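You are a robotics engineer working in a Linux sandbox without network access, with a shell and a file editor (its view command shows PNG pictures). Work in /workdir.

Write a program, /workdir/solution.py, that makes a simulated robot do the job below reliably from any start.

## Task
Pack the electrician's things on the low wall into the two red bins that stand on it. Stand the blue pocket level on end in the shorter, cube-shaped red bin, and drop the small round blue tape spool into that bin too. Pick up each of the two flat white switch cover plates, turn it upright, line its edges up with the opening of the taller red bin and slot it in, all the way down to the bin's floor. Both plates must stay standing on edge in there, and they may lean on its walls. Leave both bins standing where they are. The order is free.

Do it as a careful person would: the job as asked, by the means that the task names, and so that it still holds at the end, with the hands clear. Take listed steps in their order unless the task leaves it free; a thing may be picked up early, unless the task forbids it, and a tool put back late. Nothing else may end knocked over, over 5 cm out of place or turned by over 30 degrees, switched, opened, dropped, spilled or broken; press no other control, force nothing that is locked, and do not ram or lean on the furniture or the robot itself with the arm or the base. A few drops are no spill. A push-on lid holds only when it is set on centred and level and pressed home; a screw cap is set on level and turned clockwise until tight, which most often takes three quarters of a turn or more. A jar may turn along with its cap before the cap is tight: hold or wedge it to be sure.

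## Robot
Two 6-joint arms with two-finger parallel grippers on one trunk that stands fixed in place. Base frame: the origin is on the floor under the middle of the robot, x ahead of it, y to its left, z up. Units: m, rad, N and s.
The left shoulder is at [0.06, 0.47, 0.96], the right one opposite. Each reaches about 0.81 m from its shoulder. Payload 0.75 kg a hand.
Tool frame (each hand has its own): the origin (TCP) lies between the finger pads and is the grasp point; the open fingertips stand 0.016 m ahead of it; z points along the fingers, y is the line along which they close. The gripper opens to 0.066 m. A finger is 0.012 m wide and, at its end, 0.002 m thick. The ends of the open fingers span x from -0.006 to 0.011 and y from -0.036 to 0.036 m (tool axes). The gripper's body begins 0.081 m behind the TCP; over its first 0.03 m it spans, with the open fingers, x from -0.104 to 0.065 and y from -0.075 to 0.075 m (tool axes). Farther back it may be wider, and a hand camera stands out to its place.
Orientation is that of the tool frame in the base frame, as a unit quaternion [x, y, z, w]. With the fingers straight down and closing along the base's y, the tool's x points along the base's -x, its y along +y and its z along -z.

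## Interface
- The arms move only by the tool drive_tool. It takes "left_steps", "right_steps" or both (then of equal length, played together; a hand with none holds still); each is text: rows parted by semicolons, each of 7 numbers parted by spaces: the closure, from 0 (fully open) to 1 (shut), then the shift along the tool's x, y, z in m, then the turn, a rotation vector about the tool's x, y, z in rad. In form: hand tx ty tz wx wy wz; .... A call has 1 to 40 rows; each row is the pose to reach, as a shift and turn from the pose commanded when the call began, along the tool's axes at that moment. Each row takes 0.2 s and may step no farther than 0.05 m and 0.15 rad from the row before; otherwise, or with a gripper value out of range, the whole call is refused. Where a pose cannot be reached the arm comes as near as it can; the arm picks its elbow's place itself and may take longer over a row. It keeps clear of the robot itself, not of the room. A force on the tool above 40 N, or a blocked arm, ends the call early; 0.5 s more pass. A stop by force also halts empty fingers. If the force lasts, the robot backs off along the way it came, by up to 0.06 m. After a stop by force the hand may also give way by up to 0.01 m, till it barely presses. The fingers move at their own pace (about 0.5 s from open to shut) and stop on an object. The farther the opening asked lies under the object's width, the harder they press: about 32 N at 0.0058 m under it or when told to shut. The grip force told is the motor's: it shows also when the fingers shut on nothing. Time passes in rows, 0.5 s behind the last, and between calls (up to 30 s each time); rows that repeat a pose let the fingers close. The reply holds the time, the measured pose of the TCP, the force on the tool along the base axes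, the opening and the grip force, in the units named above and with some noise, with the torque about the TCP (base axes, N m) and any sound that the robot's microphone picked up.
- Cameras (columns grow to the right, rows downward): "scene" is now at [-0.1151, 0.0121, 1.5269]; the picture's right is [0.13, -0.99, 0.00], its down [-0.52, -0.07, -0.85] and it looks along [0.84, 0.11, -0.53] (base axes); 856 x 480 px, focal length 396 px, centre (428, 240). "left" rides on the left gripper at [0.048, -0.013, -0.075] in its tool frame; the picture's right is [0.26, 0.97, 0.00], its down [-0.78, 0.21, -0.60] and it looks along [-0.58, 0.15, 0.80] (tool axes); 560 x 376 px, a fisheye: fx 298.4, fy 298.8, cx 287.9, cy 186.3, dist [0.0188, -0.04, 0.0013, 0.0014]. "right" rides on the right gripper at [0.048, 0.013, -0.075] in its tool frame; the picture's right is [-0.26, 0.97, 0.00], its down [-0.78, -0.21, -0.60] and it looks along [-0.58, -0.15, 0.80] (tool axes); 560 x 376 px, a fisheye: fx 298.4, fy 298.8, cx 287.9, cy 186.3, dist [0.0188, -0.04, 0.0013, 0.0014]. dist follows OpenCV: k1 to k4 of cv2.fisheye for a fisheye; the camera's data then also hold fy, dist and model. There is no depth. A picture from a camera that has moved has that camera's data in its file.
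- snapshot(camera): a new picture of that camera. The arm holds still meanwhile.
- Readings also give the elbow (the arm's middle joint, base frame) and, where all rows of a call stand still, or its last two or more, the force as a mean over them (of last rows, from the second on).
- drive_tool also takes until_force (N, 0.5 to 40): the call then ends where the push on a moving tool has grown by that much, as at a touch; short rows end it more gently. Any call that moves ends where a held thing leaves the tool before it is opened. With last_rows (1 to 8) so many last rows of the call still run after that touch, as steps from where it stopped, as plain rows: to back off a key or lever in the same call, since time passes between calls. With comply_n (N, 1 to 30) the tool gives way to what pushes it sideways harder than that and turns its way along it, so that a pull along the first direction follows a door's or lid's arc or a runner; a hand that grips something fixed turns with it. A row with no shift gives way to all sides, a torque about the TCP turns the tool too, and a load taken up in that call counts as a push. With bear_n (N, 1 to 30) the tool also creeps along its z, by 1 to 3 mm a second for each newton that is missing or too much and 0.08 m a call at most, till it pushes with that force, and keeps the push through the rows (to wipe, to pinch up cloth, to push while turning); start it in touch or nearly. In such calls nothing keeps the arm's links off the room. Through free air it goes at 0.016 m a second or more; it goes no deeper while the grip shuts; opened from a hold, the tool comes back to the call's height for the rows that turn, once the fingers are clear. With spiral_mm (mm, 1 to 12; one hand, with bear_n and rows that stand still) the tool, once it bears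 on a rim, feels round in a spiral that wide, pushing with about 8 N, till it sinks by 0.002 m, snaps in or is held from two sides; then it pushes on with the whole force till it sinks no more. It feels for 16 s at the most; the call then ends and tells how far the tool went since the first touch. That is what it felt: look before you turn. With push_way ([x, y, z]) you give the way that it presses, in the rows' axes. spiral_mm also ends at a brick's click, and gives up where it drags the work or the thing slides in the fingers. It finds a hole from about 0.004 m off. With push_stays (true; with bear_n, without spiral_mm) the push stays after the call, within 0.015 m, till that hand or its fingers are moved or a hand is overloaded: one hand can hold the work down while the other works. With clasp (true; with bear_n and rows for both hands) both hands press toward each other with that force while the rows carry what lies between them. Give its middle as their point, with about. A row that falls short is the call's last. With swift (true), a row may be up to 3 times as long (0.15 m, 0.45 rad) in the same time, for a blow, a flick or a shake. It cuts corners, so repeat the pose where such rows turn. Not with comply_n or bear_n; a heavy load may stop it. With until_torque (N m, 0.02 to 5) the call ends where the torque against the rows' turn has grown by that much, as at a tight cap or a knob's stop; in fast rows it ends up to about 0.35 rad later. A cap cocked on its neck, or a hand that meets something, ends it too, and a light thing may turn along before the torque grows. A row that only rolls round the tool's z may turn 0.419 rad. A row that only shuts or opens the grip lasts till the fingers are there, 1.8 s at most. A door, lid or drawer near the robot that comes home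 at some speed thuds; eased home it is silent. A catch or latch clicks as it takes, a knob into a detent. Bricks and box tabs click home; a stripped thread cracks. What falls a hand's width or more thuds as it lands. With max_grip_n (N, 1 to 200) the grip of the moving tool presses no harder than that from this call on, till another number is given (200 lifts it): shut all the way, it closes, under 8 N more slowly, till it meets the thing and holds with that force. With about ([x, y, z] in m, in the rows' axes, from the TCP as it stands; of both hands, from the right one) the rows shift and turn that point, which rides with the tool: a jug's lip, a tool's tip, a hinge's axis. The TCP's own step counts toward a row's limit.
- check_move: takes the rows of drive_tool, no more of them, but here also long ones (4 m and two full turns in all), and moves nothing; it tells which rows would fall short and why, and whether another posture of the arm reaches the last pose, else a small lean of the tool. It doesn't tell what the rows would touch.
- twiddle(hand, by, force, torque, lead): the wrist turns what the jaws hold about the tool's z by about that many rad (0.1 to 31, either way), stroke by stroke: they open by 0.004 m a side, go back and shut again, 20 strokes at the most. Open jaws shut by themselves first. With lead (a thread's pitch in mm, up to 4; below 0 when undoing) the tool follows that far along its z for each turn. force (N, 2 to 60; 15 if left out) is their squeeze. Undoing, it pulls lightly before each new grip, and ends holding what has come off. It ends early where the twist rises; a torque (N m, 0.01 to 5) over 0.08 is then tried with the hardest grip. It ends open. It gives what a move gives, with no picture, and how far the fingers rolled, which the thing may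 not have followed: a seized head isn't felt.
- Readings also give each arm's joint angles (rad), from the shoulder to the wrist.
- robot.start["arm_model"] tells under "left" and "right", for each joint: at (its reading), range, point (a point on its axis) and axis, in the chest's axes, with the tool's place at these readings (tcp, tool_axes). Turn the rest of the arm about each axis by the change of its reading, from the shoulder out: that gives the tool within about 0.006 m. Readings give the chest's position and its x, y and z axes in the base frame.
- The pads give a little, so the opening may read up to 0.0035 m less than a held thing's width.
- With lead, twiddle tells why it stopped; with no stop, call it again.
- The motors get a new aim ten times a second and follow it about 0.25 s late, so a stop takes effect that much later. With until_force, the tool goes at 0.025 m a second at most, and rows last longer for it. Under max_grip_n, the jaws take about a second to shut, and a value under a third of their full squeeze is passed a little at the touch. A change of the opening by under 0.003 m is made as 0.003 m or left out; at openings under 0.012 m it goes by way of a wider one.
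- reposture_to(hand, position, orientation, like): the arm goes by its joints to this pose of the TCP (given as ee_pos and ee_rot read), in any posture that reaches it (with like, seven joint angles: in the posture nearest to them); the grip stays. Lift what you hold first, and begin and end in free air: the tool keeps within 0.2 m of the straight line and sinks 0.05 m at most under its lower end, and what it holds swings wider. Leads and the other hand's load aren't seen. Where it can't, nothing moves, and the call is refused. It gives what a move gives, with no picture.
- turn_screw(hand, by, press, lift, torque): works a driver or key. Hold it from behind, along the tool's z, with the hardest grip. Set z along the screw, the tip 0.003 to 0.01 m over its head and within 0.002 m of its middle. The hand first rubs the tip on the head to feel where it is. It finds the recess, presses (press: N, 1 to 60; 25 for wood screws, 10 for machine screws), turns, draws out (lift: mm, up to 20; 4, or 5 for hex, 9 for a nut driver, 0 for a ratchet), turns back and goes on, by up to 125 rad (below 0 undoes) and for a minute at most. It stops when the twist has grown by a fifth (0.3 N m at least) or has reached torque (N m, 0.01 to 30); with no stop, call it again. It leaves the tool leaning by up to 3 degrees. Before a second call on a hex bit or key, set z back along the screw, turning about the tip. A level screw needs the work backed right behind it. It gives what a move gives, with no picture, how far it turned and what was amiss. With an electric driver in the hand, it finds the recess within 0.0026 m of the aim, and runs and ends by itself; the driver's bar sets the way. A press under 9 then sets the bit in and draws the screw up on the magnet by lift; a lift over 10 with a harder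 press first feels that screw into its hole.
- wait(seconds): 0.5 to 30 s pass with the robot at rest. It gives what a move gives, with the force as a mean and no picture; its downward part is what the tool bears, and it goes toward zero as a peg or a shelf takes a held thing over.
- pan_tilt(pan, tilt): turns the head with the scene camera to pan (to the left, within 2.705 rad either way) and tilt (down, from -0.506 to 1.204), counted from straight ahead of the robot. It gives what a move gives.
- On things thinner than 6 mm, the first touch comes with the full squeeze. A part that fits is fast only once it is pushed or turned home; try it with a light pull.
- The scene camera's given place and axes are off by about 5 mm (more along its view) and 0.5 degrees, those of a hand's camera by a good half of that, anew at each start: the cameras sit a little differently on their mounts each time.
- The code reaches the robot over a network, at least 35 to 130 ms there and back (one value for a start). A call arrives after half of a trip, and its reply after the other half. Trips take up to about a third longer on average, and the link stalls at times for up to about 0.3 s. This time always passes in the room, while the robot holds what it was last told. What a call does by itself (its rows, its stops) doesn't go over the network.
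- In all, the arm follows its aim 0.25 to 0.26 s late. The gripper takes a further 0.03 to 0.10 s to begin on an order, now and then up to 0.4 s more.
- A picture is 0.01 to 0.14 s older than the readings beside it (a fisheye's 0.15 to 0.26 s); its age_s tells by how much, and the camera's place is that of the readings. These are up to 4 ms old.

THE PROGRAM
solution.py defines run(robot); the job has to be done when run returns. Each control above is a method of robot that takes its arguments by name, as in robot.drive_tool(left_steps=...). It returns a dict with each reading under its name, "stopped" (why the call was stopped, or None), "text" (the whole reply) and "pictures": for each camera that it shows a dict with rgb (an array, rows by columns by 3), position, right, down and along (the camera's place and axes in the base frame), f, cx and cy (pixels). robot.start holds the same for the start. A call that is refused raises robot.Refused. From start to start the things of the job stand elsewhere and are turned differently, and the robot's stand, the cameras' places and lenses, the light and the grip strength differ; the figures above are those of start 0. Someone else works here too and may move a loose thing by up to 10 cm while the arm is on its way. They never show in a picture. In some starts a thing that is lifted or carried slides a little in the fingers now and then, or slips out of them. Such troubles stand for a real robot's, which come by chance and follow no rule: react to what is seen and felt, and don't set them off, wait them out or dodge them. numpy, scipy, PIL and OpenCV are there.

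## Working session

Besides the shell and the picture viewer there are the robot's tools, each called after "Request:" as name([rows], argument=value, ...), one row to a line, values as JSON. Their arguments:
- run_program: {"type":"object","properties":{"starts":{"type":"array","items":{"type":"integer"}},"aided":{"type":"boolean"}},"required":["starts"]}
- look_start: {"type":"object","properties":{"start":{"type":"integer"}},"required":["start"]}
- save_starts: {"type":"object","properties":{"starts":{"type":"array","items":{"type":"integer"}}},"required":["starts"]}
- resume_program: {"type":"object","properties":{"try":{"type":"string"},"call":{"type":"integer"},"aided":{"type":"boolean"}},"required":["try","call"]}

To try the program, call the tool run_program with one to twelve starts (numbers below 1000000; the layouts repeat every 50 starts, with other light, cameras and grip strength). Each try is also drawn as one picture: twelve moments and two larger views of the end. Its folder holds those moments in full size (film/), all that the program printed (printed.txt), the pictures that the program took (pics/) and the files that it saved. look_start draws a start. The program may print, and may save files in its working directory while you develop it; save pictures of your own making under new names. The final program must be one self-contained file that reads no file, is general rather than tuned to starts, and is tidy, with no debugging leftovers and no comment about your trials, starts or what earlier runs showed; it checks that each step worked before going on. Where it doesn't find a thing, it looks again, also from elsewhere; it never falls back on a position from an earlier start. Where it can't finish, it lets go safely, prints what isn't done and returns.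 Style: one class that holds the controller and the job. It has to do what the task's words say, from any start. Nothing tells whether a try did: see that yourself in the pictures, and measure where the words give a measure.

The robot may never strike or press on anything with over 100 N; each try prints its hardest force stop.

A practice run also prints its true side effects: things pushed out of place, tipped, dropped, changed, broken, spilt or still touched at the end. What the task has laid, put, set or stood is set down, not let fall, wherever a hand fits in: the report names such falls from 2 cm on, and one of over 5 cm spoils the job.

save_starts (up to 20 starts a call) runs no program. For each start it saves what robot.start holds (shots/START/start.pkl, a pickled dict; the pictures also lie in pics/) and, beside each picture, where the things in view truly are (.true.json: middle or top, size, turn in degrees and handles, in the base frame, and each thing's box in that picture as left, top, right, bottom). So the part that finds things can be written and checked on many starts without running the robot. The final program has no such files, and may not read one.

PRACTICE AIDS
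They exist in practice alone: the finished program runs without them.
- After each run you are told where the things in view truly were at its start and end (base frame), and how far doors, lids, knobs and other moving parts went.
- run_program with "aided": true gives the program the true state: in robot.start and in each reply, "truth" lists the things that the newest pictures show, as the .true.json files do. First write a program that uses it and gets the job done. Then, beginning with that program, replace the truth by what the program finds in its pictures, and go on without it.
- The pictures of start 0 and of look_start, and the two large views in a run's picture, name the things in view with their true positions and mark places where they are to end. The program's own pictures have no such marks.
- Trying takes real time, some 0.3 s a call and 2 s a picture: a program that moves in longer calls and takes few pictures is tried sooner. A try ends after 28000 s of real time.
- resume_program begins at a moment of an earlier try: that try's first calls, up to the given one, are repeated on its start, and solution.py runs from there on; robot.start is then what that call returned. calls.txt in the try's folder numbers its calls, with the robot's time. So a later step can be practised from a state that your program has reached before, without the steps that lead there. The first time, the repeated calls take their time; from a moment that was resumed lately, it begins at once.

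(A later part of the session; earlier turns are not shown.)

```bash
cd /workdir/dev; sed -n 341,660p p2_ctrl.py
```

```text
    def parking(self, hand):
        y = self.arms[hand].shoulder[1]
        return self.postures(hand, frame((0.27, y + math.copysign(0.08, y), 1.16)) @ pointing(0, 0))[0]

    # ------------------------------------------------------------ the filter

    def put(self, thing, pose, spread, holder=None):
        """Starts a thing's estimate afresh, in the base frame or in that of the hand that holds it."""
        thing.pose, thing.holder = pose, holder
        self.covariance[thing.slot] = self.covariance[:, thing.slot] = 0
        self.blur(thing.slot, spread)

    def blur(self, slot, spread):
        self.covariance[slot, slot] += np.diag(np.square(spread))

    def doubt(self, thing, shift, turn):
        """Allows that a thing on the wall has slid and turned."""
        self.blur(thing.slot, [shift, shift, 0, 0, 0, turn])

    def distrust(self, hand):
        """Has an arm calibrated anew, from other viewpoints."""
        slot, arm = self.JOINTS[hand], self.arms[hand]
        self.covariance[slot] = self.covariance[:, slot] = 0
        self.blur(slot, JOINT_ERRORS)
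        self.blur(self.MOUNT["scene"], [0.002] * 3 + [0.2 * DEG] * 3)
        for thing in self.loose():
            self.doubt(thing, 0.003, 2 * DEG)
        arm.calibrated, arm.side = False, -arm.side

    @staticmethod
    def corrected(thing, state):
        """A thing's pose with its part of a state; held things turn about the grip."""
        error = state[thing.slot]
        pivot = np.zeros(3) if thing.holder else thing.pose[:3, 3]
        return frame(pivot + error[:3], error[3:]) @ frame(-pivot) @ thing.pose

    def poses_in(self, view, state):
        """The camera's pose and the things' poses that a state stands for."""
        tools = {hand: self.tool_at(hand, view.joints[hand], state) for hand in HANDS}
        mount = state[self.MOUNT[view.camera]]
        camera = tools.get(view.camera, np.eye(4)) @ view.mount @ frame(mount[:3], mount[3:])
        return [camera] + [tools.get(thing.holder, np.eye(4)) @ self.corrected(thing, state)
                           for thing in self.things.values() if thing.pose is not None]

    def take(self, camera):
        """A new picture, in colours set by the wall's wood, with the robot's own parts masked."""
        self.order("wait", seconds=0.5)
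        picture = self.order("snapshot", camera=camera)["pictures"][camera]
        told = frame(picture["position"])
        told[:3, :3] = Rotation.from_matrix(np.array([picture[k] for k in ("right", "down", "along")]).T).as_matrix()
        joints = self.angles
        lens = Record(focal=np.array([picture["f"], picture.get("fy", picture["f"])]),
                      centre=np.array([picture["cx"], picture["cy"]]) - 0.5, dist=picture.get("dist"))
        mount = told if camera == "scene" else inverse(self.links(camera, joints[camera])[2]) @ told
        view = Record(camera=camera, lens=lens, mount=mount, joints=joints, image=picture["rgb"].astype(np.float32))
        pose = self.poses_in(view, self.state)[0]
        height, width = view.image.shape[:2]
        grid = np.dstack(np.meshgrid(np.arange(1.5, width, 4), np.arange(1.5, height, 4)))
        rays = rays_of(lens, pose, grid.reshape(-1, 2))
        covered = np.zeros(len(rays), bool)
        for hand in HANDS:
            upper, fore, tool = self.links(hand, joints[hand] + self.state[self.JOINTS[hand]])
            parts = [placed(fingers_model(round(self.reading[f"{hand}_finger_gap"] * 1000)), tool)]
            if hand != camera:
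                parts += [placed(palm_model(hand), tool), placed(LINK, fore), placed(LINK, upper)]
            covered |= np.isfinite(first_hit(joined(parts), pose[:3, 3], rays, 0.003 if hand == camera else 0.005))
        if lens.dist is not None:
            covered |= rays @ pose[:3, 2] < math.cos(1.0)
        view.free = cv2.resize(1 - covered.reshape(grid.shape[:2]).astype(np.float32), (width, height))
        if self.wall.pose is not None:
            self.balance(view, pose)
        return view

    def balance(self, view, camera):
        """Sets a picture's colours by the wall's top where it is bare: the warmest there that isn't red."""
        eye = camera[:3, 3]
        along = eye[1] * (view.camera != "scene") + np.linspace(-0.35, 0.35, 100)
        spots = carried(self.wall.pose, np.array([[x, y, 0] for x in (0.035, 0.06, 0.085) for y in along]))
        pixels = project(view.lens, camera, spots)[None]
        rgb, bare = sampled(view.image, pixels)[0] + 1, sampled(view.free, pixels)[0] > 0.99
        for thing in self.things.values():
            if thing.model and thing.pose is not None:
                bare &= np.isinf(first_hit(placed(thing.model.body, self.place(thing)), eye, unit(spots - eye), 0.006))
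        rgb = rgb[bare & (rgb[:, 0] < 1.7 * rgb[:, 1]) & (rgb[:, 1] > 25)]
        if len(rgb) > 40 and eye[2] > WALL_TOP + 0.08:
            warmth = rgb[:, 0] / rgb[:, 2]
            self.gains[view.camera] = WOOD / np.median(rgb[warmth > 0.85 * np.percentile(warmth, 85)], axis=0)
        view.image *= np.asarray(self.gains.get(view.camera, 1), np.float32)

    def outline(self, view, camera, thing, pose, others):
        """The points of a thing's outline that the picture should show, with pixels and normals."""
        eye = camera[:3, 3]
        if thing is self.wall:
            edge = inverse(pose) @ [*eye, 1]
            along = edge[1] + np.tan(np.linspace(-1.2, 1.2, 80)) * math.hypot(edge[0], edge[2])
            points = carried(pose, np.outer(along[(np.abs(along) < 0.7) & (edge[0] < -0.012) & (edge[2] > 0)], Y))
            ways, inward = np.tile(Y, (len(points), 1)), X + Z
        else:
            parts = [silhouette(eye, carried(pose, skin), view.lens.focal[0]) for skin in skins_in(view, thing.model)]
            if len(parts) == 2:
                for k, (points, ways) in enumerate(list(parts)):
                    alone = np.isinf(first_hit(placed(thing.model.hulls[1 - k], pose), eye, unit(points - eye), 0.0004))
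                    parts[k] = points[alone], ways[alone]
            points, ways = (np.vstack(part) for part in zip(*parts))
            inward = pose[:3, 3] - points
        pixels = project(view.lens, camera, points)
        normals = unit(project(view.lens, camera, points + ways * 1e-4) - pixels)[:, ::-1] * [1, -1]
        normals *= -np.sign(np.sum(normals * (project(view.lens, camera, points + inward * 1e-3) - pixels), 1))[:, None]
        shown = (points - eye) @ camera[:3, 2] > 0.02
        if thing.model is MODELS["plate"] and not thing.holder:
            shown &= unit(eye - pose[:3, 3])[2] > 0.35
        if shown.any():
            shown &= sampled(view.free, pixels[:, None] + normals[:, None] * [[-3], [3]]).min(1) > 0.99
            for body in others:
                hit = first_hit(body, eye, unit(points - eye), 0.001)
                shown &= hit > np.linalg.norm(points - eye, axis=1) - 0.004
        return points[shown], pixels[shown], normals[shown]

    def fit(self, view, only=None):
        """Fits the outlines to a picture; gives the new state and how well each thing matches."""
        known = [thing for thing in self.things.values() if thing.pose is not None]
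        values, vectors = np.linalg.eigh(self.covariance)
        root = (vectors * np.sqrt(np.maximum(values, 0)))[:, values > 1e-12]
        before = np.array(self.poses_in(view, self.state))
        steps = [np.array(self.poses_in(view, self.state + 1e-3 * way)) @ np.linalg.inv(before) for way in root.T]
        twists = np.array([np.column_stack([s[:, :3, 3], s[:, [2, 0, 1], [1, 2, 0]]]) for s in steps]).T * 1e3
        amounts, dropped = np.zeros(root.shape[1]), set()
        for stage, widest in enumerate((45, 30, 20, 12, 7, 4, 3, 3)):
            camera, *poses = self.poses_in(view, self.state + root @ amounts)
            bodies = [thing.model and placed(thing.model.body, pose) for thing, pose in zip(known, poses)]
            if camera[2, 3] < WALL_TOP + 0.01:
                bodies[0] = placed(WALL, poses[0])
            slopes, misses, weights, noises, reaches, report = [], [], [], [], [], {}
            for k, (thing, pose) in enumerate(zip(known, poses)):
                if not any(thing is other for other in only) if only else thing.packed and thing is not self.level:
                    continue
                others = [body for j, body in enumerate(bodies) if j != k and body
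                          and (j * k == 0 or apart(pose, poses[j])[0] < 0.4)]
                points, pixels, normals = self.outline(view, camera, thing, pose, others)
                report[thing.name] = Record(match=0.0, worst=0.0, shown=0)
                if len(points) < 4:
                    continue
                pull = np.column_stack([np.sum((project(view.lens, camera, points + 1e-5 * axis) - pixels) * normals, 1)
                                        for axis in (X, Y, Z)]) * 1e5
                slope = np.hstack([pull, np.cross(points, pull)]) @ (twists[:, k + 1] - twists[:, 0])
                reach = round(np.clip(2.5 * np.linalg.norm(slope, axis=1).max() + 2, 3, widest))
                colour = thing.model.colour if thing.model else "wall"
                miss, plain, lit = find_edges(view, pixels, normals, colour, reach)
                noise = np.hypot(0.45, 0.0005 * np.linalg.norm(pull, axis=1))
                good = plain > 0.3
                agreement = good * np.exp(-0.5 * (miss / (1.5 * noise)) ** 2)
                report[thing.name] = verdict(agreement, lit | good, unit(pull) @ pose[:3, :2])
                if stage == 6 and report[thing.name].match < 0.3:
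                    dropped.add(thing.name)
                if thing.name not in dropped:
                    slopes.append(slope[good])
                    misses.append(miss[good] + slope[good] @ amounts)
                    weights.append(plain[good] * min(0.35, 16 / len(points)))
                    noises.append(noise[good])
                    reaches.append(np.full(good.sum(), reach))
            information = np.eye(len(amounts))
            if not slopes:
                amounts = 0 * amounts
                break
            slope, miss, weight, noise, reach = map(np.concatenate, (slopes, misses, weights, noises, reaches))
            for narrowing in (2, 4, 6, 8):
                scale = np.maximum(reach / narrowing, noise)
                trust = weight / scale ** 2 / (1 + ((miss - slope @ amounts) / (2 * scale)) ** 2) ** 2
                information = np.eye(len(amounts)) + slope.T @ (slope * trust[:, None])
                amounts = np.linalg.solve(information, slope.T @ (trust * miss))
        return Record(state=self.state + root @ amounts, covariance=root @ np.linalg.solve(information, root.T),
                      report=report, surprise=amounts @ amounts)

    def absorb(self, view):
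        """Takes what a picture tells into the filter."""
        for hand, arm in self.arms.items():
            moved = min(1.0, np.abs(view.joints[hand] - arm.calibrated_at).max())
            self.blur(self.JOINTS[hand], np.array([0.05, 0.08, 0.1, 0.2, 0.2, 0.2]) * DEG * math.sqrt(moved))
            arm.calibrated_at = view.joints[hand]
        result = self.fit(view)
        self.state, self.covariance = result.state, result.covariance
        for thing in (thing for thing in self.things.values() if thing.pose is not None):
            thing.pose = self.corrected(thing, self.state)
            self.state[thing.slot] = 0
            if thing.packed and thing is not self.level and self.tall.pose is not None:
                thing.pose = self.tall.pose @ thing.inside
            elif thing is not self.wall and not thing.holder:
                self.doubt(thing, 0.0003, 0.2 * DEG)
        return view

    def sight_fingers(self, hand):
        """Finds how a hand's camera sits on its mount, from where it shows the open fingers."""
        view, slot = self.take(hand), self.MOUNT[hand]
        view.free[:] = 1
        points, ways = [], []
        for side, k in itertools.product((-1, 1), (0, 2, 3)):
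            a, b = (FINGER_OUTLINE[k:k + 2] + Y * self.reading[f"{hand}_finger_gap"] / 2) * [1, side, 1]
            points += list(np.linspace(a, b, 12)[1:-1])
            ways += [side * unit(a - b)] * 10
        points, ways = np.array(points), np.array(ways)

        def pixels_at(error, shift=0.0):
            return project(view.lens, view.mount @ frame(error[:3], error[3:]), points + shift * ways)

        error, prior = np.zeros(6), np.linalg.inv(self.covariance[slot, slot])
        for reach in (25, 20, 12, 8, 5, 3):
            pixels = pixels_at(error)
            normals = unit(pixels_at(error, 1e-4) - pixels)[:, ::-1] * [1, -1]
            miss, plain, _ = find_edges(view, pixels, normals, "dark", reach)
            shifts = np.array([pixels_at(error + 1e-6 * way) - pixels for way in np.eye(6)])
            slope = np.sum(shifts * normals, -1).T * 1e6
            miss += slope @ error
            for scale in (reach, reach / 3, reach / 5):
                trust = 0.5 * (plain > 0.2) / (1 + ((miss - slope @ error) / scale) ** 2) ** 2
                information = prior + slope.T @ (slope * trust[:, None])
                error = np.linalg.solve(information, slope.T @ (trust * miss))
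        if np.mean((plain > 0.2) & (np.abs(miss - slope @ error) < 1)) > 0.7:
            self.state[slot], self.covariance[slot, slot] = error, np.linalg.inv(information)

    def look(self, camera):
        return self.absorb(self.take(camera))

    def try_pose(self, view, thing, pose, spread):
        """Starts a thing afresh at a pose; tells how well the picture bears that out, and the pose fitted."""
        self.put(thing, pose, spread, thing.holder)
        result = self.fit(view, [thing])
        seen = result.report[thing.name]
        seen.score = seen.match * seen.shown / (seen.shown + 10) - 0.002 * result.surprise
        seen.pose = self.corrected(thing, result.state)
        return seen

    def choose(self, view, thing, poses, spread):
        """Starts a thing afresh at whichever of some poses the picture bears out best."""
        best = max((self.try_pose(view, thing, pose, spread) for pose in poses), key=lambda seen: seen.score)
        self.put(thing, best.pose, spread, thing.holder)
        return best

    # ------------------------------------------------------------ finding things

    def find_wall(self, view):
        """The wall's near edge, where its white face meets its darker top."""
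        camera = self.poses_in(view, self.state)[0]
        xs, ys = np.arange(0.35, 0.8, 0.002), np.linspace(-0.4, 0.4, 81)
        spots = np.array([[x, y, WALL_TOP] for x in xs for y in ys])
        bright = np.median(sampled(view.image, project(view.lens, camera, spots).reshape(len(xs), -1, 2)).sum(-1), 1)
        edge = xs[np.argmin(gaussian_filter1d(bright, 1.5, order=1))]
        self.put(self.wall, frame((edge, 0, WALL_TOP)), [0.008, 0, 0, 0, 0, 0])
        self.balance(view, camera)

    def sightings(self, view, model):
        """Poses on the wall at which a model covers a blot of its colour, best first."""
        camera = self.poses_in(view, self.state)[0]
        likely = likeness(model.colour, view.image)
        if model.colour == "pale":
            likely *= ramp(view.image.sum(-1), 270, 360)
        middle, height = self.wall.pose[0, 3] + WALL_WIDTH / 2, WALL_TOP + model.size[2] / 2
        yaws = [0] if model is MODELS["spool"] else np.arange(0, 90 if model is MODELS["cube bin"] else 180, 10) * DEG
        found = []
        for y, yaw in itertools.product(np.arange(-0.75, 0.76, 0.05), yaws):
            pose = frame((middle, y, height), Z * yaw)
            sight = carried(inverse(camera), pose[:3, 3])
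            if unit(sight)[2] < 0.65:
                continue
            outline = project(view.lens, camera, carried(pose, np.vstack(skins_in(view, model))))
            scores, shifts = blot_match(likely, outline, 22 if view.camera == "scene" else 50)
            if scores.max() < 0.4:
                continue
            rays = rays_of(view.lens, camera, project(view.lens, camera, pose[None, :3, 3]) + shifts)
            spots = camera[:3, 3] + rays * (height - camera[2, 3]) / rays[:, 2:]
            scores[(np.abs(spots[:, 0] - middle) > WALL_WIDTH / 2) | (np.abs(spots[:, 1] - y) > 0.028)] = 0
            k = np.argmax(scores)
            score = scores[k]
            if model.colour == "pale":
                slot = carried(frame(spots[k], Z * yaw), np.outer([-0.007, 0, 0.007], X))
                score += 0.15 * (1 - sampled(likely, project(view.lens, camera, slot)[None]).mean()) - 0.1
            if score > 0.4:
                found.append((score, frame(spots[k], Z * yaw)))
        return sorted(found, key=lambda pair: -pair[0])

    def offers(self, view, thing, spread):
        """A thing's likeliest places in a picture, each with a score."""
        spots, found = [], []
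        for score, pose in self.sightings(view, thing.model):
            if len(spots) < 5 and all(apart(pose, other)[0] > 0.025 for _, other in spots):
                spots.append((score, pose))
        spots += [(0.4, other.was_at) for other in self.loose()
                  if other.model is thing.model and other.was_at is not None]
        for (score, pose), turn in itertools.product(spots, (0, 90 * DEG) if thing is self.tall else (0,)):
            seen = self.try_pose(view, thing, pose @ spin(Z, turn), spread)
            if seen.score > (0.35 if score > 0.4 else 0.5):
                found.append((seen.score + score, seen.pose))
        thing.pose = None
        return found

    def taken(self, thing, pose):
        """Whether a place belongs to another thing that looks like this one."""
        body = placed(thing.model.body, pose)
        return any(apart(pose, other.pose)[0] < {"red": 0.08, "pale": 0.06, "blue": 0.03}[thing.model.colour]
                   or thing.model.colour == "blue" and clearance(body, placed(other.model.body, other.pose)) < -0.004
                   for other in self.things.values()
                   if other.model and other.model.colour == thing.model.colour and other.pose is not None
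                   and not other.holder)

    def find(self, view, wanted):
        """Finds things anew in a picture; gives those that aren't there."""
        spread = [0.007, 0.005, 0, 0, 0, 5 * DEG]
        for thing in wanted:
            thing.pose = thing.holder = None
        for colour in ("red", "blue", "pale"):
            group = [thing for thing in wanted if thing.model.colour == colour]
            kinds = {id(thing.model): thing for thing in group}
            offers = {kind: self.offers(view, thing, spread) for kind, thing in kinds.items()}
            ranked = [(*offer, thing) for thing in group for offer in offers[id(thing.model)]]
            for _, pose, thing in sorted(ranked, key=lambda offer: -offer[0]):
                if thing.pose is None and not self.taken(thing, pose):
                    self.put(thing, pose, spread)
        self.absorb(view)
        return [thing for thing in wanted if thing.pose is None]
```

```bash
cd /workdir/dev; cat p3_job.py
```

```text
    # ------------------------------------------------------------ planning

    def passage(self, hand, poses, gap, obstacles, needed, **notes):
        """Rates a path of the hand by its clearance and by the strain of the arm."""
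        if not all(self.postures(hand, pose) for pose in poses):
            return None
        space = room(hand_model(hand, round(gap * 1000)), poses[::-1], obstacles, needed)
        entry = space > needed and self.entry(hand, poses)
        return entry and Record(hand=hand, poses=poses, gap=gap, clearance=space, q=entry.q, cost=entry.cost, **notes)

    def viewpoint(self, hand, target, slant, distance, swerve=0):
        """A posture whose camera looks down at a point from about that slant and distance."""
        obstacles, heading = self.obstacles(), heading_of(target - self.arms[hand].shoulder)
        model = hand_model(hand, round(FULL_GAP * 1000))

        def rate(choice, _):
            turned, slanted, roll, away = choice
            pose = (frame(target) @ pointing(heading + turned * DEG, slanted * DEG, roll * DEG)
                    @ frame(-Z * away, Y * 25 * DEG) @ frame(-CAMERA))
            entry = self.entry(hand, [pose])
            return entry and Record(q=entry.q, cost=entry.cost, clearance=room(model, [pose], obstacles, limit=0.05))

        best = best_of(choices(costs((swerve - 25, swerve, swerve + 25), 0.0002, swerve),
                               costs(range(slant, slant + 50, 8), 0.0005, slant),
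                               costs((0, -90, 90, -150, 150), 0.00001),
                               costs((distance - 0.03, distance, distance + 0.04), 0.1, distance)), rate, 0.05, 0.02)
        if not best:
            raise Setback(f"the {hand} hand finds no place to look from")
        return best.q

    def toward(self, hand, pose):
        """The level direction from a shoulder to a pose."""
        return unit((pose[:3, 3] - self.arms[hand].shoulder) * [1, 1, 0])

    def stand_off(self, hand, pose, shift):
        """A shifted tool pose that leans toward the robot as far as the arm's reach needs."""
        back, arm = np.cross(self.toward(hand, pose), Z), self.arms[hand]
        for lean in range(0, 21, 4):
            moved = frame(pose[:3, 3] + shift, back * lean * DEG) @ frame(-pose[:3, 3]) @ pose
            if np.linalg.norm(moved[:3, 3] - moved[:3, 2] * arm.palm - arm.shoulder) < 0.965 * (arm.upper + arm.fore):
                break
        return moved

    def plan_standing(self, hand, grip):
        """How to lower the level, held like this, past the cube bin's rim and on into a far corner."""
        obstacles, (length, width, thick) = self.obstacles(self.level), self.level.model.size
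        floor = frame(Z * (BIN_FLOOR - self.cube.model.size[2] / 2))
        half = self.cube.model.size[0] / 2 - 0.005 - BIN_WALL - 0.005
        corners = {corner: 0.004 * (1 - unit(self.cube.pose[:3, :2] @ corner) @ self.toward(hand, self.cube.pose))
                   for corner in itertools.product((-1, 1), repeat=2)}

        def rate(choice, needed):
            corner, turn = choice
            foot = np.abs(spin(Z, turn * DEG)[:2, :2]) @ [width / 2, thick / 2]
            path = [floor @ frame((*(corner * (half - foot) * out), length / 2 + height)) @ hanging(turn * DEG)
                    for out, height in ((0.5, 0.11), (0.5, 0.07), (0.85, 0.03), (1, 0))]
            poses = [self.cube.pose @ pose @ inverse(grip) for pose in path]
            poses.append(poses[-1] @ frame(-Z * 0.06))
            return self.passage(hand, poses, width + 0.02, obstacles, needed, path=path)

        turns = {turn: 0.003 * (turn % 90 > 0) for turn in range(0, 360, 30)}
        return best_of(choices(corners, turns), rate, 0.012, 0.003)

    def plan_level(self, hand):
        """A grip across the level, toward the end that will be its top."""
        obstacles = self.obstacles(self.level, wall=False)
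        wall = placed(WALL, frame(-Z * 0.008) @ self.wall.pose)
        obstacles, standing = joined([obstacles, wall]), {}

        def rate(choice, needed):
            end, cant, up, tilt, roll = choice
            hold = frame((-up, 0, 0.0002 * abs(cant) - 0.003)) @ pointing(0, tilt * DEG, roll * DEG) @ frame(-FINGERTIP)
            grasp = self.level.pose @ spin(Z, end * DEG) @ spin(X, cant * DEG) @ hold
            poses = [self.stand_off(hand, grasp, -0.06 * grasp[:3, 2]), grasp]
            pick = self.passage(hand, poses, FULL_GAP, obstacles, needed, end=spin(Z, end * DEG))
            if pick and choice[2:] not in standing:
                standing[choice[2:]] = self.plan_standing(hand, inverse(hold))
            if pick and standing[choice[2:]]:
                pick.cost += 0.012 - standing[choice[2:]].score
                return pick
            return None

        return best_of(choices({0: 0, 180: 0}, costs((0, -6, 6, -12, 12), 0.0003),
                               costs((0.015, 0.025, 0.035, 0.045, 0.06), 0.1, 0.025),
                               costs((0, 15, 30, 45), 0.00005, 30), {0: 0, 180: 0.003}), rate, 0.012, 0.003)

    def plan_hoist(self, hand):
        """How to raise the level till it has room to turn: flat and along the wall, where it would stay if it fell."""
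        arm, grip, obstacles = self.arms[hand], self.level.pose, self.obstacles()
        body = joined([hand_model(hand, 32), placed(self.level.model.body, grip)])
        start = self.tool_at(hand, arm.goal)
        middle = carried(start, grip[:3, 3])
        askew = wrapped(math.pi / 2 - heading_of(start[:3, :3] @ grip[:3, 0]), math.pi)
        aside = self.wall.pose[0, 3] + WALL_WIDTH / 2 - middle[0]
        rise = WALL_TOP + self.cube.model.size[2] + 0.04 - middle[2]

        def rate(choice, _):
            along, *shares = choice
            lined_up = [frame(middle + X * aside * share + Y * along, Z * askew * share) @ frame(-middle) @ start
                        for share in shares]
            poses = [self.stand_off(hand, pose, Z * rise * part) for pose, part in zip(lined_up, (0.25, 1))]
            path = subdivided([start, *poses], 0.016, 0.1)[1:]
            return self.trace(hand, path, arm.goal) and Record(poses=poses, clearance=room(body, path, obstacles))

        return best_of(choices(costs((0, -0.02, 0.02), 0.03), costs((1, 0.5, 0), 0.002, 1),
                               costs((1, 0.7, 0.4, 0), 0.006, 1)), rate, 0.012, 0.003)

    def plan_spool(self, hand, lying, least=0.003):
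        """A grip across the middle of the spool, lying at a pose, with the fingertips above its lower flange."""
        wall = placed(WALL, self.wall.pose)
        obstacles = joined([self.obstacles(self.spool, wall=False), placed(wall, frame(-Z * 0.006))])
        heading = heading_of(lying[:3, 3] - self.arms[hand].shoulder)

        def rate(choice, needed):
            swerve, tilt = choice
            tip = frame((0.007 * math.tan(tilt * DEG), 0, 0.006 * math.sin(tilt * DEG) - 0.0025))
            hold = tip @ pointing(0, tilt * DEG) @ frame(-FINGERTIP)
            grasp = frame(lying[:3, 3], Z * (heading + swerve * DEG)) @ hold
            poses = [self.stand_off(hand, grasp, -0.05 * grasp[:3, 2]), grasp]
            plan = self.passage(hand, poses, FULL_GAP, obstacles, needed, end=np.eye(4))
            if plan:
                plan.clearance = min(plan.clearance, room(palm_model(hand), poses, wall))
            return plan

        return best_of(choices(costs(range(-75, 76, 5), 0.00003),
                               costs((0, 10, 20, 30, 38, 45, 50, 54, 58, 62), 0.00008, 10)), rate, 0.01, least)

    def plan_laying(self, hand, insets, alongs, for_other=False):
        """How to lay the load on the wall, at the best of some places; if asked, within the other hand's reach.

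        It is laid flat, or with one end first where the hand would else meet the wall.
        """
        load, things = self.held(hand), self.obstacles(wall=False)
        obstacles = joined([things, placed(WALL, frame(-Z * 0.009) @ self.wall.pose)])
        gap = min(FULL_GAP, self.reading[f"{hand}_finger_gap"] + 0.025)

        def rate(choice, needed):
            inset, along, swerve, tip = choice
            spot = np.array([self.wall.pose[0, 3] + inset, along, WALL_TOP + load.model.size[2] / 2])
            lying = frame(spot, Z * swerve * DEG) @ frame(turn=turn_of(load.lay_at))
            tipped = frame(spot, np.cross(Z, lying[:3, :3] @ load.pose[2, :3]) * tip * DEG) @ frame(-spot) @ lying
            tipped[2, 3] += WALL_TOP - placed(load.model.body, tipped).points[:, 2].min()
            down = tipped @ inverse(load.pose)
            poses = [self.stand_off(hand, down, Z * 0.04), down, self.stand_off(hand, down, -0.045 * down[:3, 2])]
            plan = self.passage(hand, poses, gap, obstacles, needed,
                                path=[inverse(self.wall.pose) @ pose @ load.pose for pose in poses[:2]])
            pickup = plan and (self.plan_spool(other_hand(hand), frame(spot), needed) if for_other else plan)
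            if pickup:
                plan.clearance = min(plan.clearance, pickup.clearance, room(load.model.body, [lying], things))
                plan.cost += pickup.cost
            return pickup and plan

        return best_of(choices(insets, alongs, costs(range(-45, 46, 15), 0.00002), costs((0, 25, 45), 0.0004)),
                       rate, 0.008, 0.002)

    def plan_carry(self, hand):
        """Where to bring the spool, low along the wall, before it rises to the cube bin's rim."""
        arm, grip, obstacles = self.arms[hand], self.spool.pose, self.obstacles()
        body = joined([hand_model(hand, 52), placed(self.spool.model.body, grip)])
        beside = self.place(self.spool)[1, 3] - self.cube.pose[1, 3]

        def rate(choice, _):
            away, swerve = choice
            spot = np.array([self.wall.pose[0, 3] + WALL_WIDTH / 2, self.cube.pose[1, 3] + math.copysign(away, beside),
                             WALL_TOP + 0.04])
            turn = pointing(heading_of(spot - arm.shoulder) + swerve * DEG, math.acos(min(1.0, abs(grip[2, 2]))))
            pose = frame(spot - turn[:3, :3] @ grip[:3, 3]) @ turn
            q = self.posture(hand, pose, arm.goal)
            return q is not None and Record(q=q, clearance=room(body, [pose], obstacles, limit=0.03),
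                                            cost=self.strain(hand, q))

        aways = costs([away for away in (0.12, 0.14, 0.16, 0.19) if away < abs(beside) - 0.04], 0.1)
        return best_of(choices(aways, costs(range(-45, 46, 15), 0.00003)), rate, 0.03, 0.012)

    def plan_drop(self, hand):
        """How to bring the spool as far down into the cube bin as the fingers fit, beside the level."""
        obstacles, grip = self.obstacles(), self.spool.pose
        held_tilt = math.acos(min(1.0, abs(grip[2, 2]))) / DEG
        rim = self.cube.pose[:3, 3] + Z * self.cube.model.size[2] / 2
        away = unit((rim - self.level.pose[:3, 3]) * [1, 1, 0]) if self.level.packed else np.zeros(3)
        heading = heading_of(self.toward(hand, self.cube.pose))

        def rate(choice, needed):
            swerve, tilt, aside, depth = choice
            spot = rim + away * aside - Z * depth
            turn = pointing(heading + swerve * DEG, tilt * DEG)
            poses = [frame(spot + Z * up - turn[:3, :3] @ grip[:3, 3]) @ turn for up in (depth + 0.035, 0.015, 0)]
            plan = self.passage(hand, poses, 0.06, obstacles, needed,
                                path=[inverse(self.cube.pose) @ pose @ grip for pose in poses])
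            if plan:
                fall = [frame(spot), frame((*spot[:2], WALL_TOP + 0.03))]
                plan.clearance = min(plan.clearance, room(self.spool.model.body, fall, obstacles) + 0.002)
            return plan

        return best_of(choices(costs(range(-60, 61, 15), 0.00001), costs((0, 10, 20, 30, 40), 0.00004, held_tilt),
                               costs((0.004, 0.009, 0.014, 0.019), 0.05, 0.014),
                               costs((0.03, 0.022, 0.014, 0.006, -0.002, -0.012), 0.15, 0.03)), rate, 0.006, 0.002)

    @staticmethod
    def plate_holds():
        """The tool on a plate's end, turned in its plane and with the camera looking along it; each with a cost.

        A grip beyond the middle lets the fingers deeper into the bin, one before it lengthens the reach.
        """
        holds = []
        for angle, beyond, depth, cost in ((0, 0, 0.015, 0), (15, 0.008, 0.015, 0.0003),
                                           (30, 0.016, 0.015, 0.0006), (45, 0.024, 0.015, 0.0009),
                                           (60, 0.024, 0.015, 0.0012), (55, 0, 0.013, 0.002),
                                           (55, -0.018, 0.012, 0.003), (70, -0.018, 0.012, 0.004)):
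            tip = frame((depth - MODELS["plate"].size[0] / 2, beyond, 0))
            holds.append((cost, tip @ pointing(angle * DEG, math.pi / 2, math.pi / 2) @ frame(-FINGERTIP)))
        return holds

    def slotted(self, turn, aside, height=0.0, lean=0.0):
        """A plate on edge in the tall bin, in the bin's frame: turned, set aside, raised and leaning."""
        foot = frame(Z * (BIN_FLOOR - self.tall.model.size[2] / 2), Z * turn) @ frame(Y * aside, -X * lean)
        return foot @ frame(Z * (height + MODELS["plate"].size[0] / 2)) @ hanging(0)

    def plan_slotting(self, hand, plate, holds):
        """How to lower a plate into the tall bin, for the best of some holds (each with its cost).

        The plate is let go upright and near the middle, where its foot won't skid whichever
        wall it may come to lean on. On the way in it keeps well clear of the other plate,
        and it leans toward the robot as far as the reach needs.
        """
        tall, length = self.tall, plate.model.size[0]
        depth = tall.model.size[2] - BIN_FLOOR
        back = tall.pose[:3, :3].T @ np.cross(self.toward(hand, tall.pose), Z)
        obstacles, walls = self.obstacles(plate), placed(tall.model.body, tall.pose)
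        first = next((other for other in self.plates if other.packed), None)
        taken = first and placed(solid(first.model.skins[0] * [1, 1.3, 1]), first.pose)
        landing = 0.03 if first and slant_of(first.pose) > 30 * DEG else 0.005

        def on_the_way(turn, aside, drop, tip, height):
            share = min(1.0, (height - drop) / (depth - drop))
            if first:
                beside = carried(spin(Z, -turn) @ first.inside, X * length / 2)[1]
                aside += share * (math.copysign(0.019, aside - beside) - aside)
            tip *= DEG * share ** 1.7
            pose = self.slotted(turn, aside, height + 0.035 * math.sin(tip))
            pivot = carried(pose, X * (length - np.clip(depth - height, 0, length)) / 2)
            return frame(pivot, back * tip) @ frame(-pivot) @ pose

        def plate_room(pose):
            """The room to the walls, which may guide the plate deep in the bin, and to the other plate."""
            body = placed(plate.model.body, tall.pose @ pose)
            return (clearance(body, walls, 0.02) + 0.0035 * ramp(pose[2, 3], 0.06, 0.01),
                    clearance(body, taken, 0.02) if first else 0.02)

        def way_in(hold, stand, drop, tip, needed):
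            heights = depth + 0.014, *np.linspace(depth - 0.012, drop, 5)
            path = [on_the_way(*stand, drop, tip, height) for height in heights]
            plan = self.passage(hand, [tall.pose @ pose @ hold for pose in path], PLATE_GAP, obstacles, needed,
                                path=path, hold=hold, stand=stand)
            if plan:
                plan.clearance = min(plan.clearance, *footings[stand], *(min(plate_room(pose)) for pose in path[:-1]))
                plan.cost += tip * 0.00003
            return plan

        def rate(choice, needed):
            stand, k, drop = choice
            last = tall.pose @ self.slotted(*stand, drop) @ holds[k][1]
            if min(footings[stand]) <= needed or not self.passage(hand, [last], PLATE_GAP, obstacles, needed):
                return None
            return best_of([(tip * 0.00003, tip) for tip in (0, 8, 16, 24, 32)],
                           partial(way_in, holds[k][1], stand, drop), 0.005, needed)

        turns = {(quarters * 90 + skew) * DEG: 0.003 * (quarters % 2) + 0.00003 * skew ** 2
                 for quarters, skew in itertools.product(range(4), (0, -4, 4, -7, 7))
                 if spin(Z, quarters * math.pi / 2)[:3, 0] @ np.cross(Z, back) > -0.5}
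        asides = costs(np.arange(-0.028, 0.029, 0.002), 0.3) if first else {-0.003: 0, 0.003: 0}
        footings = {stand: plate_room(self.slotted(*stand, landing)) for stand in itertools.product(turns, asides)}
        stands = {stand: cost + max(0, 0.0065 - footings[stand][1]) for cost, stand in choices(turns, asides)
                  if min(footings[stand]) > 0.0015}
        drops = {drop: 0.1 * drop + 4 * drop ** 2
                 for drop in (0.001, 0.006, 0.011, 0.016, 0.021, 0.026, 0.032, 0.038, 0.044) if drop > landing - 0.01}
        return best_of(choices(stands, dict(enumerate(cost for cost, _ in holds)), drops), rate, 0.005, 0.0015)

    def beside_bin(self, hand, slotting, headings):
        """A posture like a slotting's first, but low over the wall beside the bin, at the best of some headings."""
        start, obstacles = slotting.poses[0], self.obstacles()
        middle, model = inverse(slotting.hold)[:3, 3], hand_model(hand, round(PLATE_GAP * 1000))

        def rate(choice, _):
            away, height, heading = choice
            spot = (self.wall.pose[0, 3] + WALL_WIDTH / 2, self.tall.pose[1, 3] - away, WALL_TOP + height)
            turn = (heading - 90) * DEG - heading_of(start[:3, 1])
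            pose = frame(spot, Z * turn) @ frame(turn=turn_of(start)) @ frame(-middle)
            q = self.posture(hand, pose, slotting.q)
            return q is not None and Record(q=q, clearance=room(model, [pose], obstacles, limit=0.04),
                                            cost=0.002 * np.abs(q - slotting.q)[3:].sum() + self.strain(hand, q))

        best = best_of(choices(costs((0.15, 0.18, 0.21), 0.1, 0.21), costs((0.105, 0.14, 0.2), 0.1, 0.105), headings),
                       rate, 0.04, 0.01)
        if not best:
            raise Setback(f"the {hand} hand finds no room beside the tall bin")
        return best.q

    def plan_pickup(self, hand, plate, lying, hold, needed=0.004):
        """How to pinch a plate, lying at a pose, by an end that stands out over the wall's edge."""
        obstacles, plans = self.obstacles(plate), []
        for end in (spin(Z, 0), spin(Z, math.pi), spin(X, math.pi), spin(Y, math.pi)):
            grasp = frame(Z * 0.001) @ lying @ end @ hold
            if grasp[0, 2] > 0.4 and grasp[0, 3] < self.wall.pose[0, 3]:
                before = grasp @ frame(-Z * 0.045)
                poses = [frame(Z * 0.04) @ before, before, grasp]
                plans.append(self.passage(hand, poses, 0.036, obstacles, needed, end=end))
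        return max(filter(None, plans), key=lambda plan: min(plan.clearance, 0.008) - plan.cost, default=None)

    def plan_stroke(self, hand, plate, start, finish, needed=0.002):
        """How to set both fingertips on a plate to slide it from one pose to another."""
        obstacles, turn = self.obstacles(plate, wall=False), apart(start, finish)[1]
        half = plate.model.size / 2

        def rate(choice, needed):
            skew, gap, along, flip, tilt = choice
            touch = frame((along, 0, half[2]), Z * (skew + flip) * DEG)
            if np.any(np.abs(carried(touch, np.outer((-gap / 2, gap / 2), Y))[:, :2]) > half[:2] - 0.009):
                return None
            hold = touch @ pointing(0, tilt * DEG) @ frame(-FINGERTIP - X * 0.005 * (tilt > 0))
            poses = [between(start, finish, share) @ hold for share in (0, 0.5, 1)]
            above = [self.stand_off(hand, pose, Z * 0.04) for pose in poses[::2]]
            return self.passage(hand, [above[0], *poses, above[1]], gap, obstacles, needed, hold=hold)

        return best_of(choices(costs((90, 70, 110, 50, 130, 25, 155, 0), 0.00002, 90),
                               {FULL_GAP: 0, 0.044: 0.001 + 0.004 * turn},
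                               costs((0, -0.012, 0.012, -0.025, 0.025), 0.1), {0: 0, 180: 0},
                               costs((0, 15, 30, 42), 0.00005)), rate, 0.01, needed)

    def plan_sliding(self, hand, plate, hold):
        """The first of the strokes that bring a plate to where it can be pinched."""
        obstacles, start = self.obstacles(plate, wall=False), plate.pose
        yaw, (x, y, z) = heading_of(start[:3, 0]), start[:3, 3]
        cramped = min(0.0, clearance(placed(plate.model.body, start), obstacles) - 0.005)

        @lru_cache(maxsize=None)
        def pickup(inset, shift, heading):
            lying = frame((self.wall.pose[0, 3] + inset, y + shift, z), Z * heading * DEG)
            return self.plan_pickup(hand, plate, lying, hold)

        @lru_cache(maxsize=None)
        def stroke(a, b):
            return self.plan_stroke(hand, plate, frame((*a[:2], z), Z * a[2]), frame((*b[:2], z), Z * b[2]))

        def rate(choice, needed):
            inset, shift, heading, way, shift_first = choice
            turn = wrapped(heading * DEG - yaw, math.pi)
            turn -= way * math.copysign(math.pi, turn)
            goal = np.array([self.wall.pose[0, 3] + inset, y + shift, yaw + turn])
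            stops = [np.array([x, y, yaw])] + [np.array([(x + goal[0]) / 2, y + shift, yaw])] * shift_first
            stops += list(np.linspace(stops[-1], goal, math.ceil(abs(turn) / (42 * DEG) + 1e-6) + 1)[1:])
            poses = [frame((*stop[:2], z), Z * stop[2]) for stop in stops]
            plan = pickup(inset, shift, heading)
            if not plan or plan.clearance <= needed:
                return None
            sweep = room(plate.model.body, subdivided(poses, 0.012, 0.15)[1:], obstacles, limit=0.01)
            space = min(plan.clearance, 0.0075 + (sweep - cramped / 2) / 2)
            strokes = []
            for a, b in zip(stops, stops[1:]):
                strokes.append(space > needed and stroke(tuple(a.round(4)), tuple(b.round(4))))
                if not strokes[-1]:
                    return None
                space = min(space, strokes[-1].clearance)
            return Record(**{**vars(strokes[0]), "clearance": space, "cost": plan.cost}, finish=poses[1])

        candidates = choices({0.026: 0, 0.022: 0.0007, 0.018: 0.002},
                             costs((0, -0.008, 0.008, -0.016, 0.016, -0.03, 0.03, -0.05, 0.05), 0.03),
                             {heading: 0 for heading in range(-50, 51, 10)}, {0: 0, 1: 0}, {0: 0, 1: 0.001})
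        turns = {(heading, way): abs(way * math.pi - abs(wrapped(heading * DEG - yaw, math.pi)))
                 for heading in range(-50, 51, 10) for way in (0, 1)}
        return best_of([(cost + 0.0015 * turns[choice[2:4]], choice) for cost, choice in candidates], rate, 0.01, 0.003)
```

```bash
cd /workdir/dev; sed -n 1,320p p4_exec.py
```

```text
    # ------------------------------------------------------------ keeping track of things

    def park(self, hand):
        if np.abs(self.parking(hand) - self.arms[hand].goal).max() > 0.2:
            self.travel(hand, self.parking(hand))

    def loose(self):
        return [thing for thing in self.things.values() if thing.model and not thing.holder and not thing.packed]

    def survey(self):
        """Finds the things that aren't where they were thought to be: with the head, then with the hands."""
        missing = self.loose()
        for thing in missing:
            if thing.pose is not None:
                thing.was_at = thing.pose
        for pan, tilt in HEAD_TURNS:
            self.order("pan_tilt", pan=pan, tilt=tilt)
            view = self.take("scene")
            if self.wall.pose is None:
                self.find_wall(view)
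            report = self.fit(view).report
            missing = self.find(view, [thing for thing in missing if thing.pose is None or (
                report[thing.name].worst < 0.4 if report[thing.name].shown > 12 else thing.missed)])
            if all(thing.searches > 1 for thing in missing):
                break
        if (pan, tilt) != HEAD_TURNS[0]:
            self.order("pan_tilt", pan=HEAD_TURNS[0][0], tilt=HEAD_TURNS[0][1])
        self.fence_off()
        for hand in HANDS:
            self.search(hand, [thing for thing in missing if thing.pose is None and thing.searches < 2])
        for thing in self.loose():
            thing.searches = 0 if thing.pose is not None else thing.searches + 1
            if thing.pose is not None and thing.was_at is not None:
                if thing.model.colour == "red":
                    self.carry_contents(thing)
                if thing.missed and apart(thing.pose, thing.was_at)[0] < 0.008:
                    thing.least -= 0.05
                    if thing.missed in HANDS and not self.held(thing.missed):
                        self.distrust(thing.missed)
            thing.missed = None
        self.fence_off()

    def search(self, hand, missing):
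        """Looks along the wall for things with a hand's camera."""
        if not missing or self.held(hand):
            return
        for share in (0.9, 0.5, 0.1):
            spot = carried(self.wall.pose, np.array([WALL_WIDTH / 2, share * self.arms[hand].shoulder[1], 0]))
            with suppress(Setback):
                self.travel(hand, self.viewpoint(hand, spot, 15, 0.33))
                missing = self.find(self.take(hand), missing)
            if not missing:
                break
        self.park(hand)

    def carry_contents(self, vessel):
        """What is packed goes along with a bin that has been found anew."""
        period = math.pi if vessel is self.tall else math.pi / 2
        turn = heading_of(vessel.pose[:3, 0]) - heading_of(vessel.was_at[:3, 0])
        vessel.pose = vessel.pose @ spin(Z, wrapped(turn, period) - turn)
        for thing in self.plates if vessel is self.tall else [self.level]:
            if thing.packed:
                self.stow(thing, thing.inside)

    def stow(self, thing, inside):
        """Notes where a thing stands in its bin."""
        thing.packed, thing.inside = True, inside
        self.put(thing, self.bin_for(thing).pose @ inside, [0] * 6)

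    def bin_for(self, thing):
        return self.cube if thing.model.colour == "blue" else self.tall

    def play(self, thing):
        """How far a thing may have shifted and turned unnoticed: in the fingers, or on the wall."""
        if thing.holder:
            return [0.005, 0.0007, 0.005, 1 * DEG, 6 * DEG, 1 * DEG]
        return [0.007, 0.007, 0, 0, 0, 5 * DEG]

    def reconsider(self, view, thing, seen):
        """Starts a thing afresh if it fits the picture well nearby; tells whether it does.

        A hand's camera sees the plate in its fingers edge-on, which isn't enough to place it anew.
        Glare and shade can hide the level's ends from it, so the level is kept as long as its sides fit.
        """
        if thing.holder == view.camera and (thing.model is MODELS["plate"] or seen.match > 0.55):
            return False
        pose, covariance = thing.pose, self.covariance.copy()
        if thing.holder:
            guesses = [pose @ frame(X * shift) for shift in (-0.015, 0.015)]
            widest = 6 if thing is self.level else 2
            guesses += [spin(Y, k * 16 * DEG) @ pose for k in range(-widest, widest + 1) if k]
        else:
            guesses = [frame(0.015 * way) @ pose for way in (X, -X, Y, -Y)]
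        best = self.choose(view, thing, [pose, *guesses], self.play(thing))
        better = best.match * best.shown > 1.15 * seen.match * seen.shown
        stayed = not thing.holder and apart(pose, best.pose)[0] < 0.008
        if best.worst > (0.65 if thing.holder else 0.55) and (better or stayed):
            return True
        thing.pose, self.covariance = pose, covariance
        return False

    def follow_swing(self, view):
        """The level can swing about the grip by its weight; it is turned so if it then fits plainly better."""
        level, pose, covariance = self.level, self.level.pose, self.covariance.copy()
        seen = self.fit(view, [level]).report[level.name]
        spread = np.multiply(self.play(level), [0.3, 1, 0.3, 1, 0.7, 1])
        best = self.choose(view, level, [spin(Y, k * 8 * DEG) @ pose for k in range(-3, 4)], spread)
        better = best.match * best.shown > 1.15 * seen.match * seen.shown
        if not (better and best.worst > 0.75 and apart(pose, best.pose)[1] > 3 * DEG):
            level.pose, self.covariance = pose, covariance

    def confirm(self, camera, *things, trusting=False):
        return self.bear_out(self.take(camera), things, trusting)

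    def bear_out(self, view, things, trusting=False):
        """Makes sure by a picture that the things are about where they are thought to be."""
        for thing in things:
            if thing.holder and not self.gripping(thing.holder):
                raise Setback(f"the {thing.name} has slipped out of the fingers")
            if thing.holder:
                self.blur(thing.slot, np.multiply(self.play(thing), 0.2))
            if thing is self.level and thing.holder == view.camera:
                self.follow_swing(view)
        report = self.fit(view).report
        for thing in things:
            seen = report[thing.name]
            if seen.shown < 13 or thing.holder and (trusting or thing is self.spool):
                continue
            if seen.worst > (0.6 if thing.holder else thing.least) or self.reconsider(view, thing, seen):
                continue
            if not thing.holder:
                thing.missed = view.camera
                raise Setback(f"the {thing.name} isn't where it was")
            if view.camera == thing.holder and seen.worst < 0.4 and seen.match < 0.6:
                seen = self.fit(self.take("scene")).report[thing.name]
                if seen.worst < 0.6 or seen.shown < 13:
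                    raise Setback(f"the {thing.name} has turned in the fingers")
        return self.absorb(view)

    def gripping(self, hand):
        return self.reading[f"{hand}_finger_gap"] > 0.002

    def peer(self, hand, vessel):
        """Looks into a bin from above; gives the picture, a grid of rays through the opening and what they meet."""
        self.set_gap(hand, FULL_GAP)
        self.travel(hand, self.viewpoint(hand, vessel.pose[:3, 3] + Z * 0.04, 0, 0.18))
        view = self.confirm(hand, vessel)
        camera, steps = self.poses_in(view, self.state)[0], np.linspace(-0.46, 0.46, 80)
        spots = carried(vessel.pose, np.array(list(itertools.product(steps, steps, [0.5]))) * vessel.model.size)
        pixels = project(view.lens, camera, spots).reshape(len(steps), len(steps), 2)
        free, rgb = sampled(view.free, pixels) > 0.99, sampled(cv2.blur(view.image, (2, 2)), pixels)
        red, green, blue = cv2.split(cv2.blur(rgb, (3, 3)))
        return Record(view=view, eye=camera[:3, 3], rays=unit(spots - camera[:3, 3]), free=free, rgb=rgb,
                      not_red=(free & ((green > 0.55 * (red + 5)) | (blue > red))).ravel())

    def calibrate(self, hand, *things):
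        """Looks at things from two sides, which tells how far the arm is off its readings."""
        arm = self.arms[hand]
        if arm.calibrated:
            return
        middle = np.mean([thing.pose[:3, 3] for thing in things], axis=0)
        self.set_gap(hand, FULL_GAP)
        self.travel(hand, self.viewpoint(hand, middle, 30, 0.28, -10 * arm.side))
        self.look(hand)
        self.travel(hand, self.viewpoint(hand, middle, 5, 0.24, 15 * arm.side))
        view = self.take(hand)
        if any(thing is self.tall for thing in things):
            self.choose(view, self.tall, [self.tall.pose, self.tall.pose @ spin(Z, math.pi / 2)], self.play(self.tall))
        self.bear_out(view, things)
        arm.calibrated = True

    def take_turn(self, hand):
        """Gets the other arm out of the way."""
        self.park(other_hand(hand))

    # ------------------------------------------------------------ picking up and setting down

    def arrive(self, hand, make_plan, *things, second_look=False):
        """Goes to the start of a plan, and plans again till a look from there bears the plan out."""
        for _ in range(4):
            plan = make_plan()
            if not plan:
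                raise Setback(f"the {hand} hand finds no way to reach the {things[0].name}")
            before = [thing.pose for thing in things]
            if not self.held(hand) and self.arms[hand].gap != plan.gap:
                self.set_gap(hand, plan.gap)
            self.travel(hand, plan.q)
            self.confirm(hand, *things)
            if second_look:
                self.confirm("scene", things[-1])
            changes = np.array([apart(pose, thing.pose) for pose, thing in zip(before, things)])
            if np.all(changes < (0.005, 4 * DEG)):
                plan.relative = [inverse(before[0]) @ pose for pose in plan.poses]
                return plan
        if not things[0].holder:
            things[0].missed = hand
        raise Setback(f"the {things[0].name} doesn't stay put")

    def back_out(self, hand):
        """Leaves a tight place by the way noted for it; if that is out of reach, upward from the shoulder."""
        arm = self.arms[hand]
        path = subdivided([self.tool_at(hand, arm.goal), *arm.way_out], 0.016, 0.1)
        if arm.way_out and not self.trace(hand, path, arm.goal):
            arm.way_out = [self.tool_at(hand, arm.goal - [0, lift, 0, 0, 0, 0]) for lift in (0.04, 0.08, 0.12)]
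        while arm.way_out:
            self.follow(hand, arm.way_out[:1], 0.06)
            del arm.way_out[0]

    def pick(self, hand, thing, make_plan):
        """Takes hold of a thing by a plan, looking on the way in, and lifts it."""
        camera = "scene" if thing.model is MODELS["plate"] else hand
        plan = self.arrive(hand, make_plan, thing, second_look=camera != hand)
        *approach, grasp = plan.relative
        self.arms[hand].way_out, thing.touched = plan.poses[-2::-1], True
        for stops, speed in (([*approach, between(approach[-1], grasp, 0.55)], 0.08), ([grasp], 0.04)):
            before = thing.pose
            self.follow(hand, [thing.pose @ stop for stop in stops], speed)
            self.confirm(camera, thing)
            if apart(before, thing.pose)[0] > 0.005:
                raise Setback(f"the {thing.name} has shifted")
        self.settle(hand, 0.003)
        self.close_on(hand, thing, plan.gap)
        thing.lay_at = thing.pose @ plan.end
        self.put(thing, self.seated(thing, inverse(self.tool(hand)) @ thing.lay_at),
                 [0.002, 0.0005, 0.002, 1 * DEG, 3 * DEG, 1 * DEG], hand)
        self.arms[hand].way_out = []
        self.follow(hand, [self.stand_off(hand, self.tool(hand), Z * 0.035)], 0.05)
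        self.confirm(camera, thing)

    def close_on(self, hand, thing, gap):
        """Shuts the fingers with a thing's forces in turn, checking the opening after each.

        Fingers that have caught the spool's lower flange, where it would pop out, try again higher up.
        """
        narrowest, widest = thing.model.grips
        for _ in range(3):
            for force in thing.model.squeezes:
                with suppress(Setback):  # A slide from the spool's flange onto its core stops the call.
                    self.set_gap(hand, 0, max_grip_n=force)
                opening = self.reading[f"{hand}_finger_gap"]
                if not narrowest < opening < widest:
                    break
            else:
                return
            self.set_gap(hand, gap)
            if thing is not self.spool or opening < widest:
                break
            self.follow(hand, [frame(Z * 0.0025) @ self.tool(hand)], 0.04)
            self.settle(hand, 0.0015)
        raise Setback(f"the fingers didn't close on the {thing.name}")

    def seated(self, thing, pose):
        """A thing's pose in the hand once the fingers have squared it and centred it."""
        faces = pose[:3, 2 if thing.model is MODELS["plate"] else 1]
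        if thing is self.spool:
            faces = unit(Y - pose[1, 2] * pose[:3, 2])
        squared = frame(turn=np.cross(faces * np.sign(faces[1]), Y)) @ pose
        return frame(-Y * squared[1, 3]) @ squared

    def lower(self, hand, target, path, looks=(), feel=0.0):
        """Takes the load along a path in a target's frame, looking before some of its stops.

        With feel it goes up to that much further, till the arm falls behind its aim because
        the load stands. An arm that stays behind well before the end has met something.
        """
        load, arm, end = self.held(hand), self.arms[hand], path[-1][2, 3]
        if feel:
            path = path[:-1] + [frame(Z * height) @ path[-1] for height in np.arange(0.012, -feel - 0.001, -0.004)]
        for k, stop in enumerate(path):
            if k in looks:
                before = target.pose
                self.confirm(hand, target, load, trusting=load is not self.level)
                if apart(before, target.pose)[0] > 0.008:
                    raise Setback(f"the {target.name} has shifted")
            arm.way_out.insert(0, self.tool_at(hand, arm.goal))
            goal = target.pose @ stop @ inverse(load.pose)
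            self.follow(hand, [goal], 0.05)
            if stop[2, 3] > end + 0.01:
                self.settle(hand, 0.0038)
            behind = self.tool(hand)[2, 3] - goal[2, 3]
            left = behind + stop[2, 3] - end
            if behind > 0.007:
                self.follow(hand, [frame(Z * (behind - 0.003)) @ goal], 0.05)
                if left > 0.025:
                    raise Setback(f"the {load.name} has met something on its way down")
            if behind > 0.0038 and left < 0.025:
                return

    def release(self, hand, gap):
        """Opens the fingers; the load is then a thing of the room again."""
        load = self.held(hand)
        pose = self.place(load)
        self.set_gap(hand, gap)
        self.put(load, pose, [0.003] * 3 + [2 * DEG] * 3)
        return load

    def put_in(self, hand, plan, looks, feel=0.0):
        """Lowers the load into a bin and lets go. One that slips out on the way down is looked for in the bin, too."""
        try:
            self.lower(hand, self.bin_for(self.held(hand)), plan.path, looks, feel)
        except Setback:
            if self.gripping(hand):
                raise
        self.stow(self.release(hand, plan.gap), plan.path[-1])

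    def lay_down(self, hand, *places, **options):
        """Lays the load on the wall, at the best of some places."""
        load = self.held(hand)
        plan = self.arrive(hand, lambda: self.plan_laying(hand, *places, **options), load)
        self.lower(hand, self.wall, plan.path)
        self.release(hand, plan.gap)
        spot = (*load.pose[:2, 3], WALL_TOP + load.model.size[2] / 2)
        self.put(load, frame(spot, Z * heading_of(load.pose[:3, 0])), self.play(load))
        self.arms[hand].way_out = plan.poses[-1:]
        self.back_out(hand)
        self.confirm(hand, load)

    def put_back(self, hand):
        """Lays a load that can't be packed now down about where it was picked up."""
```

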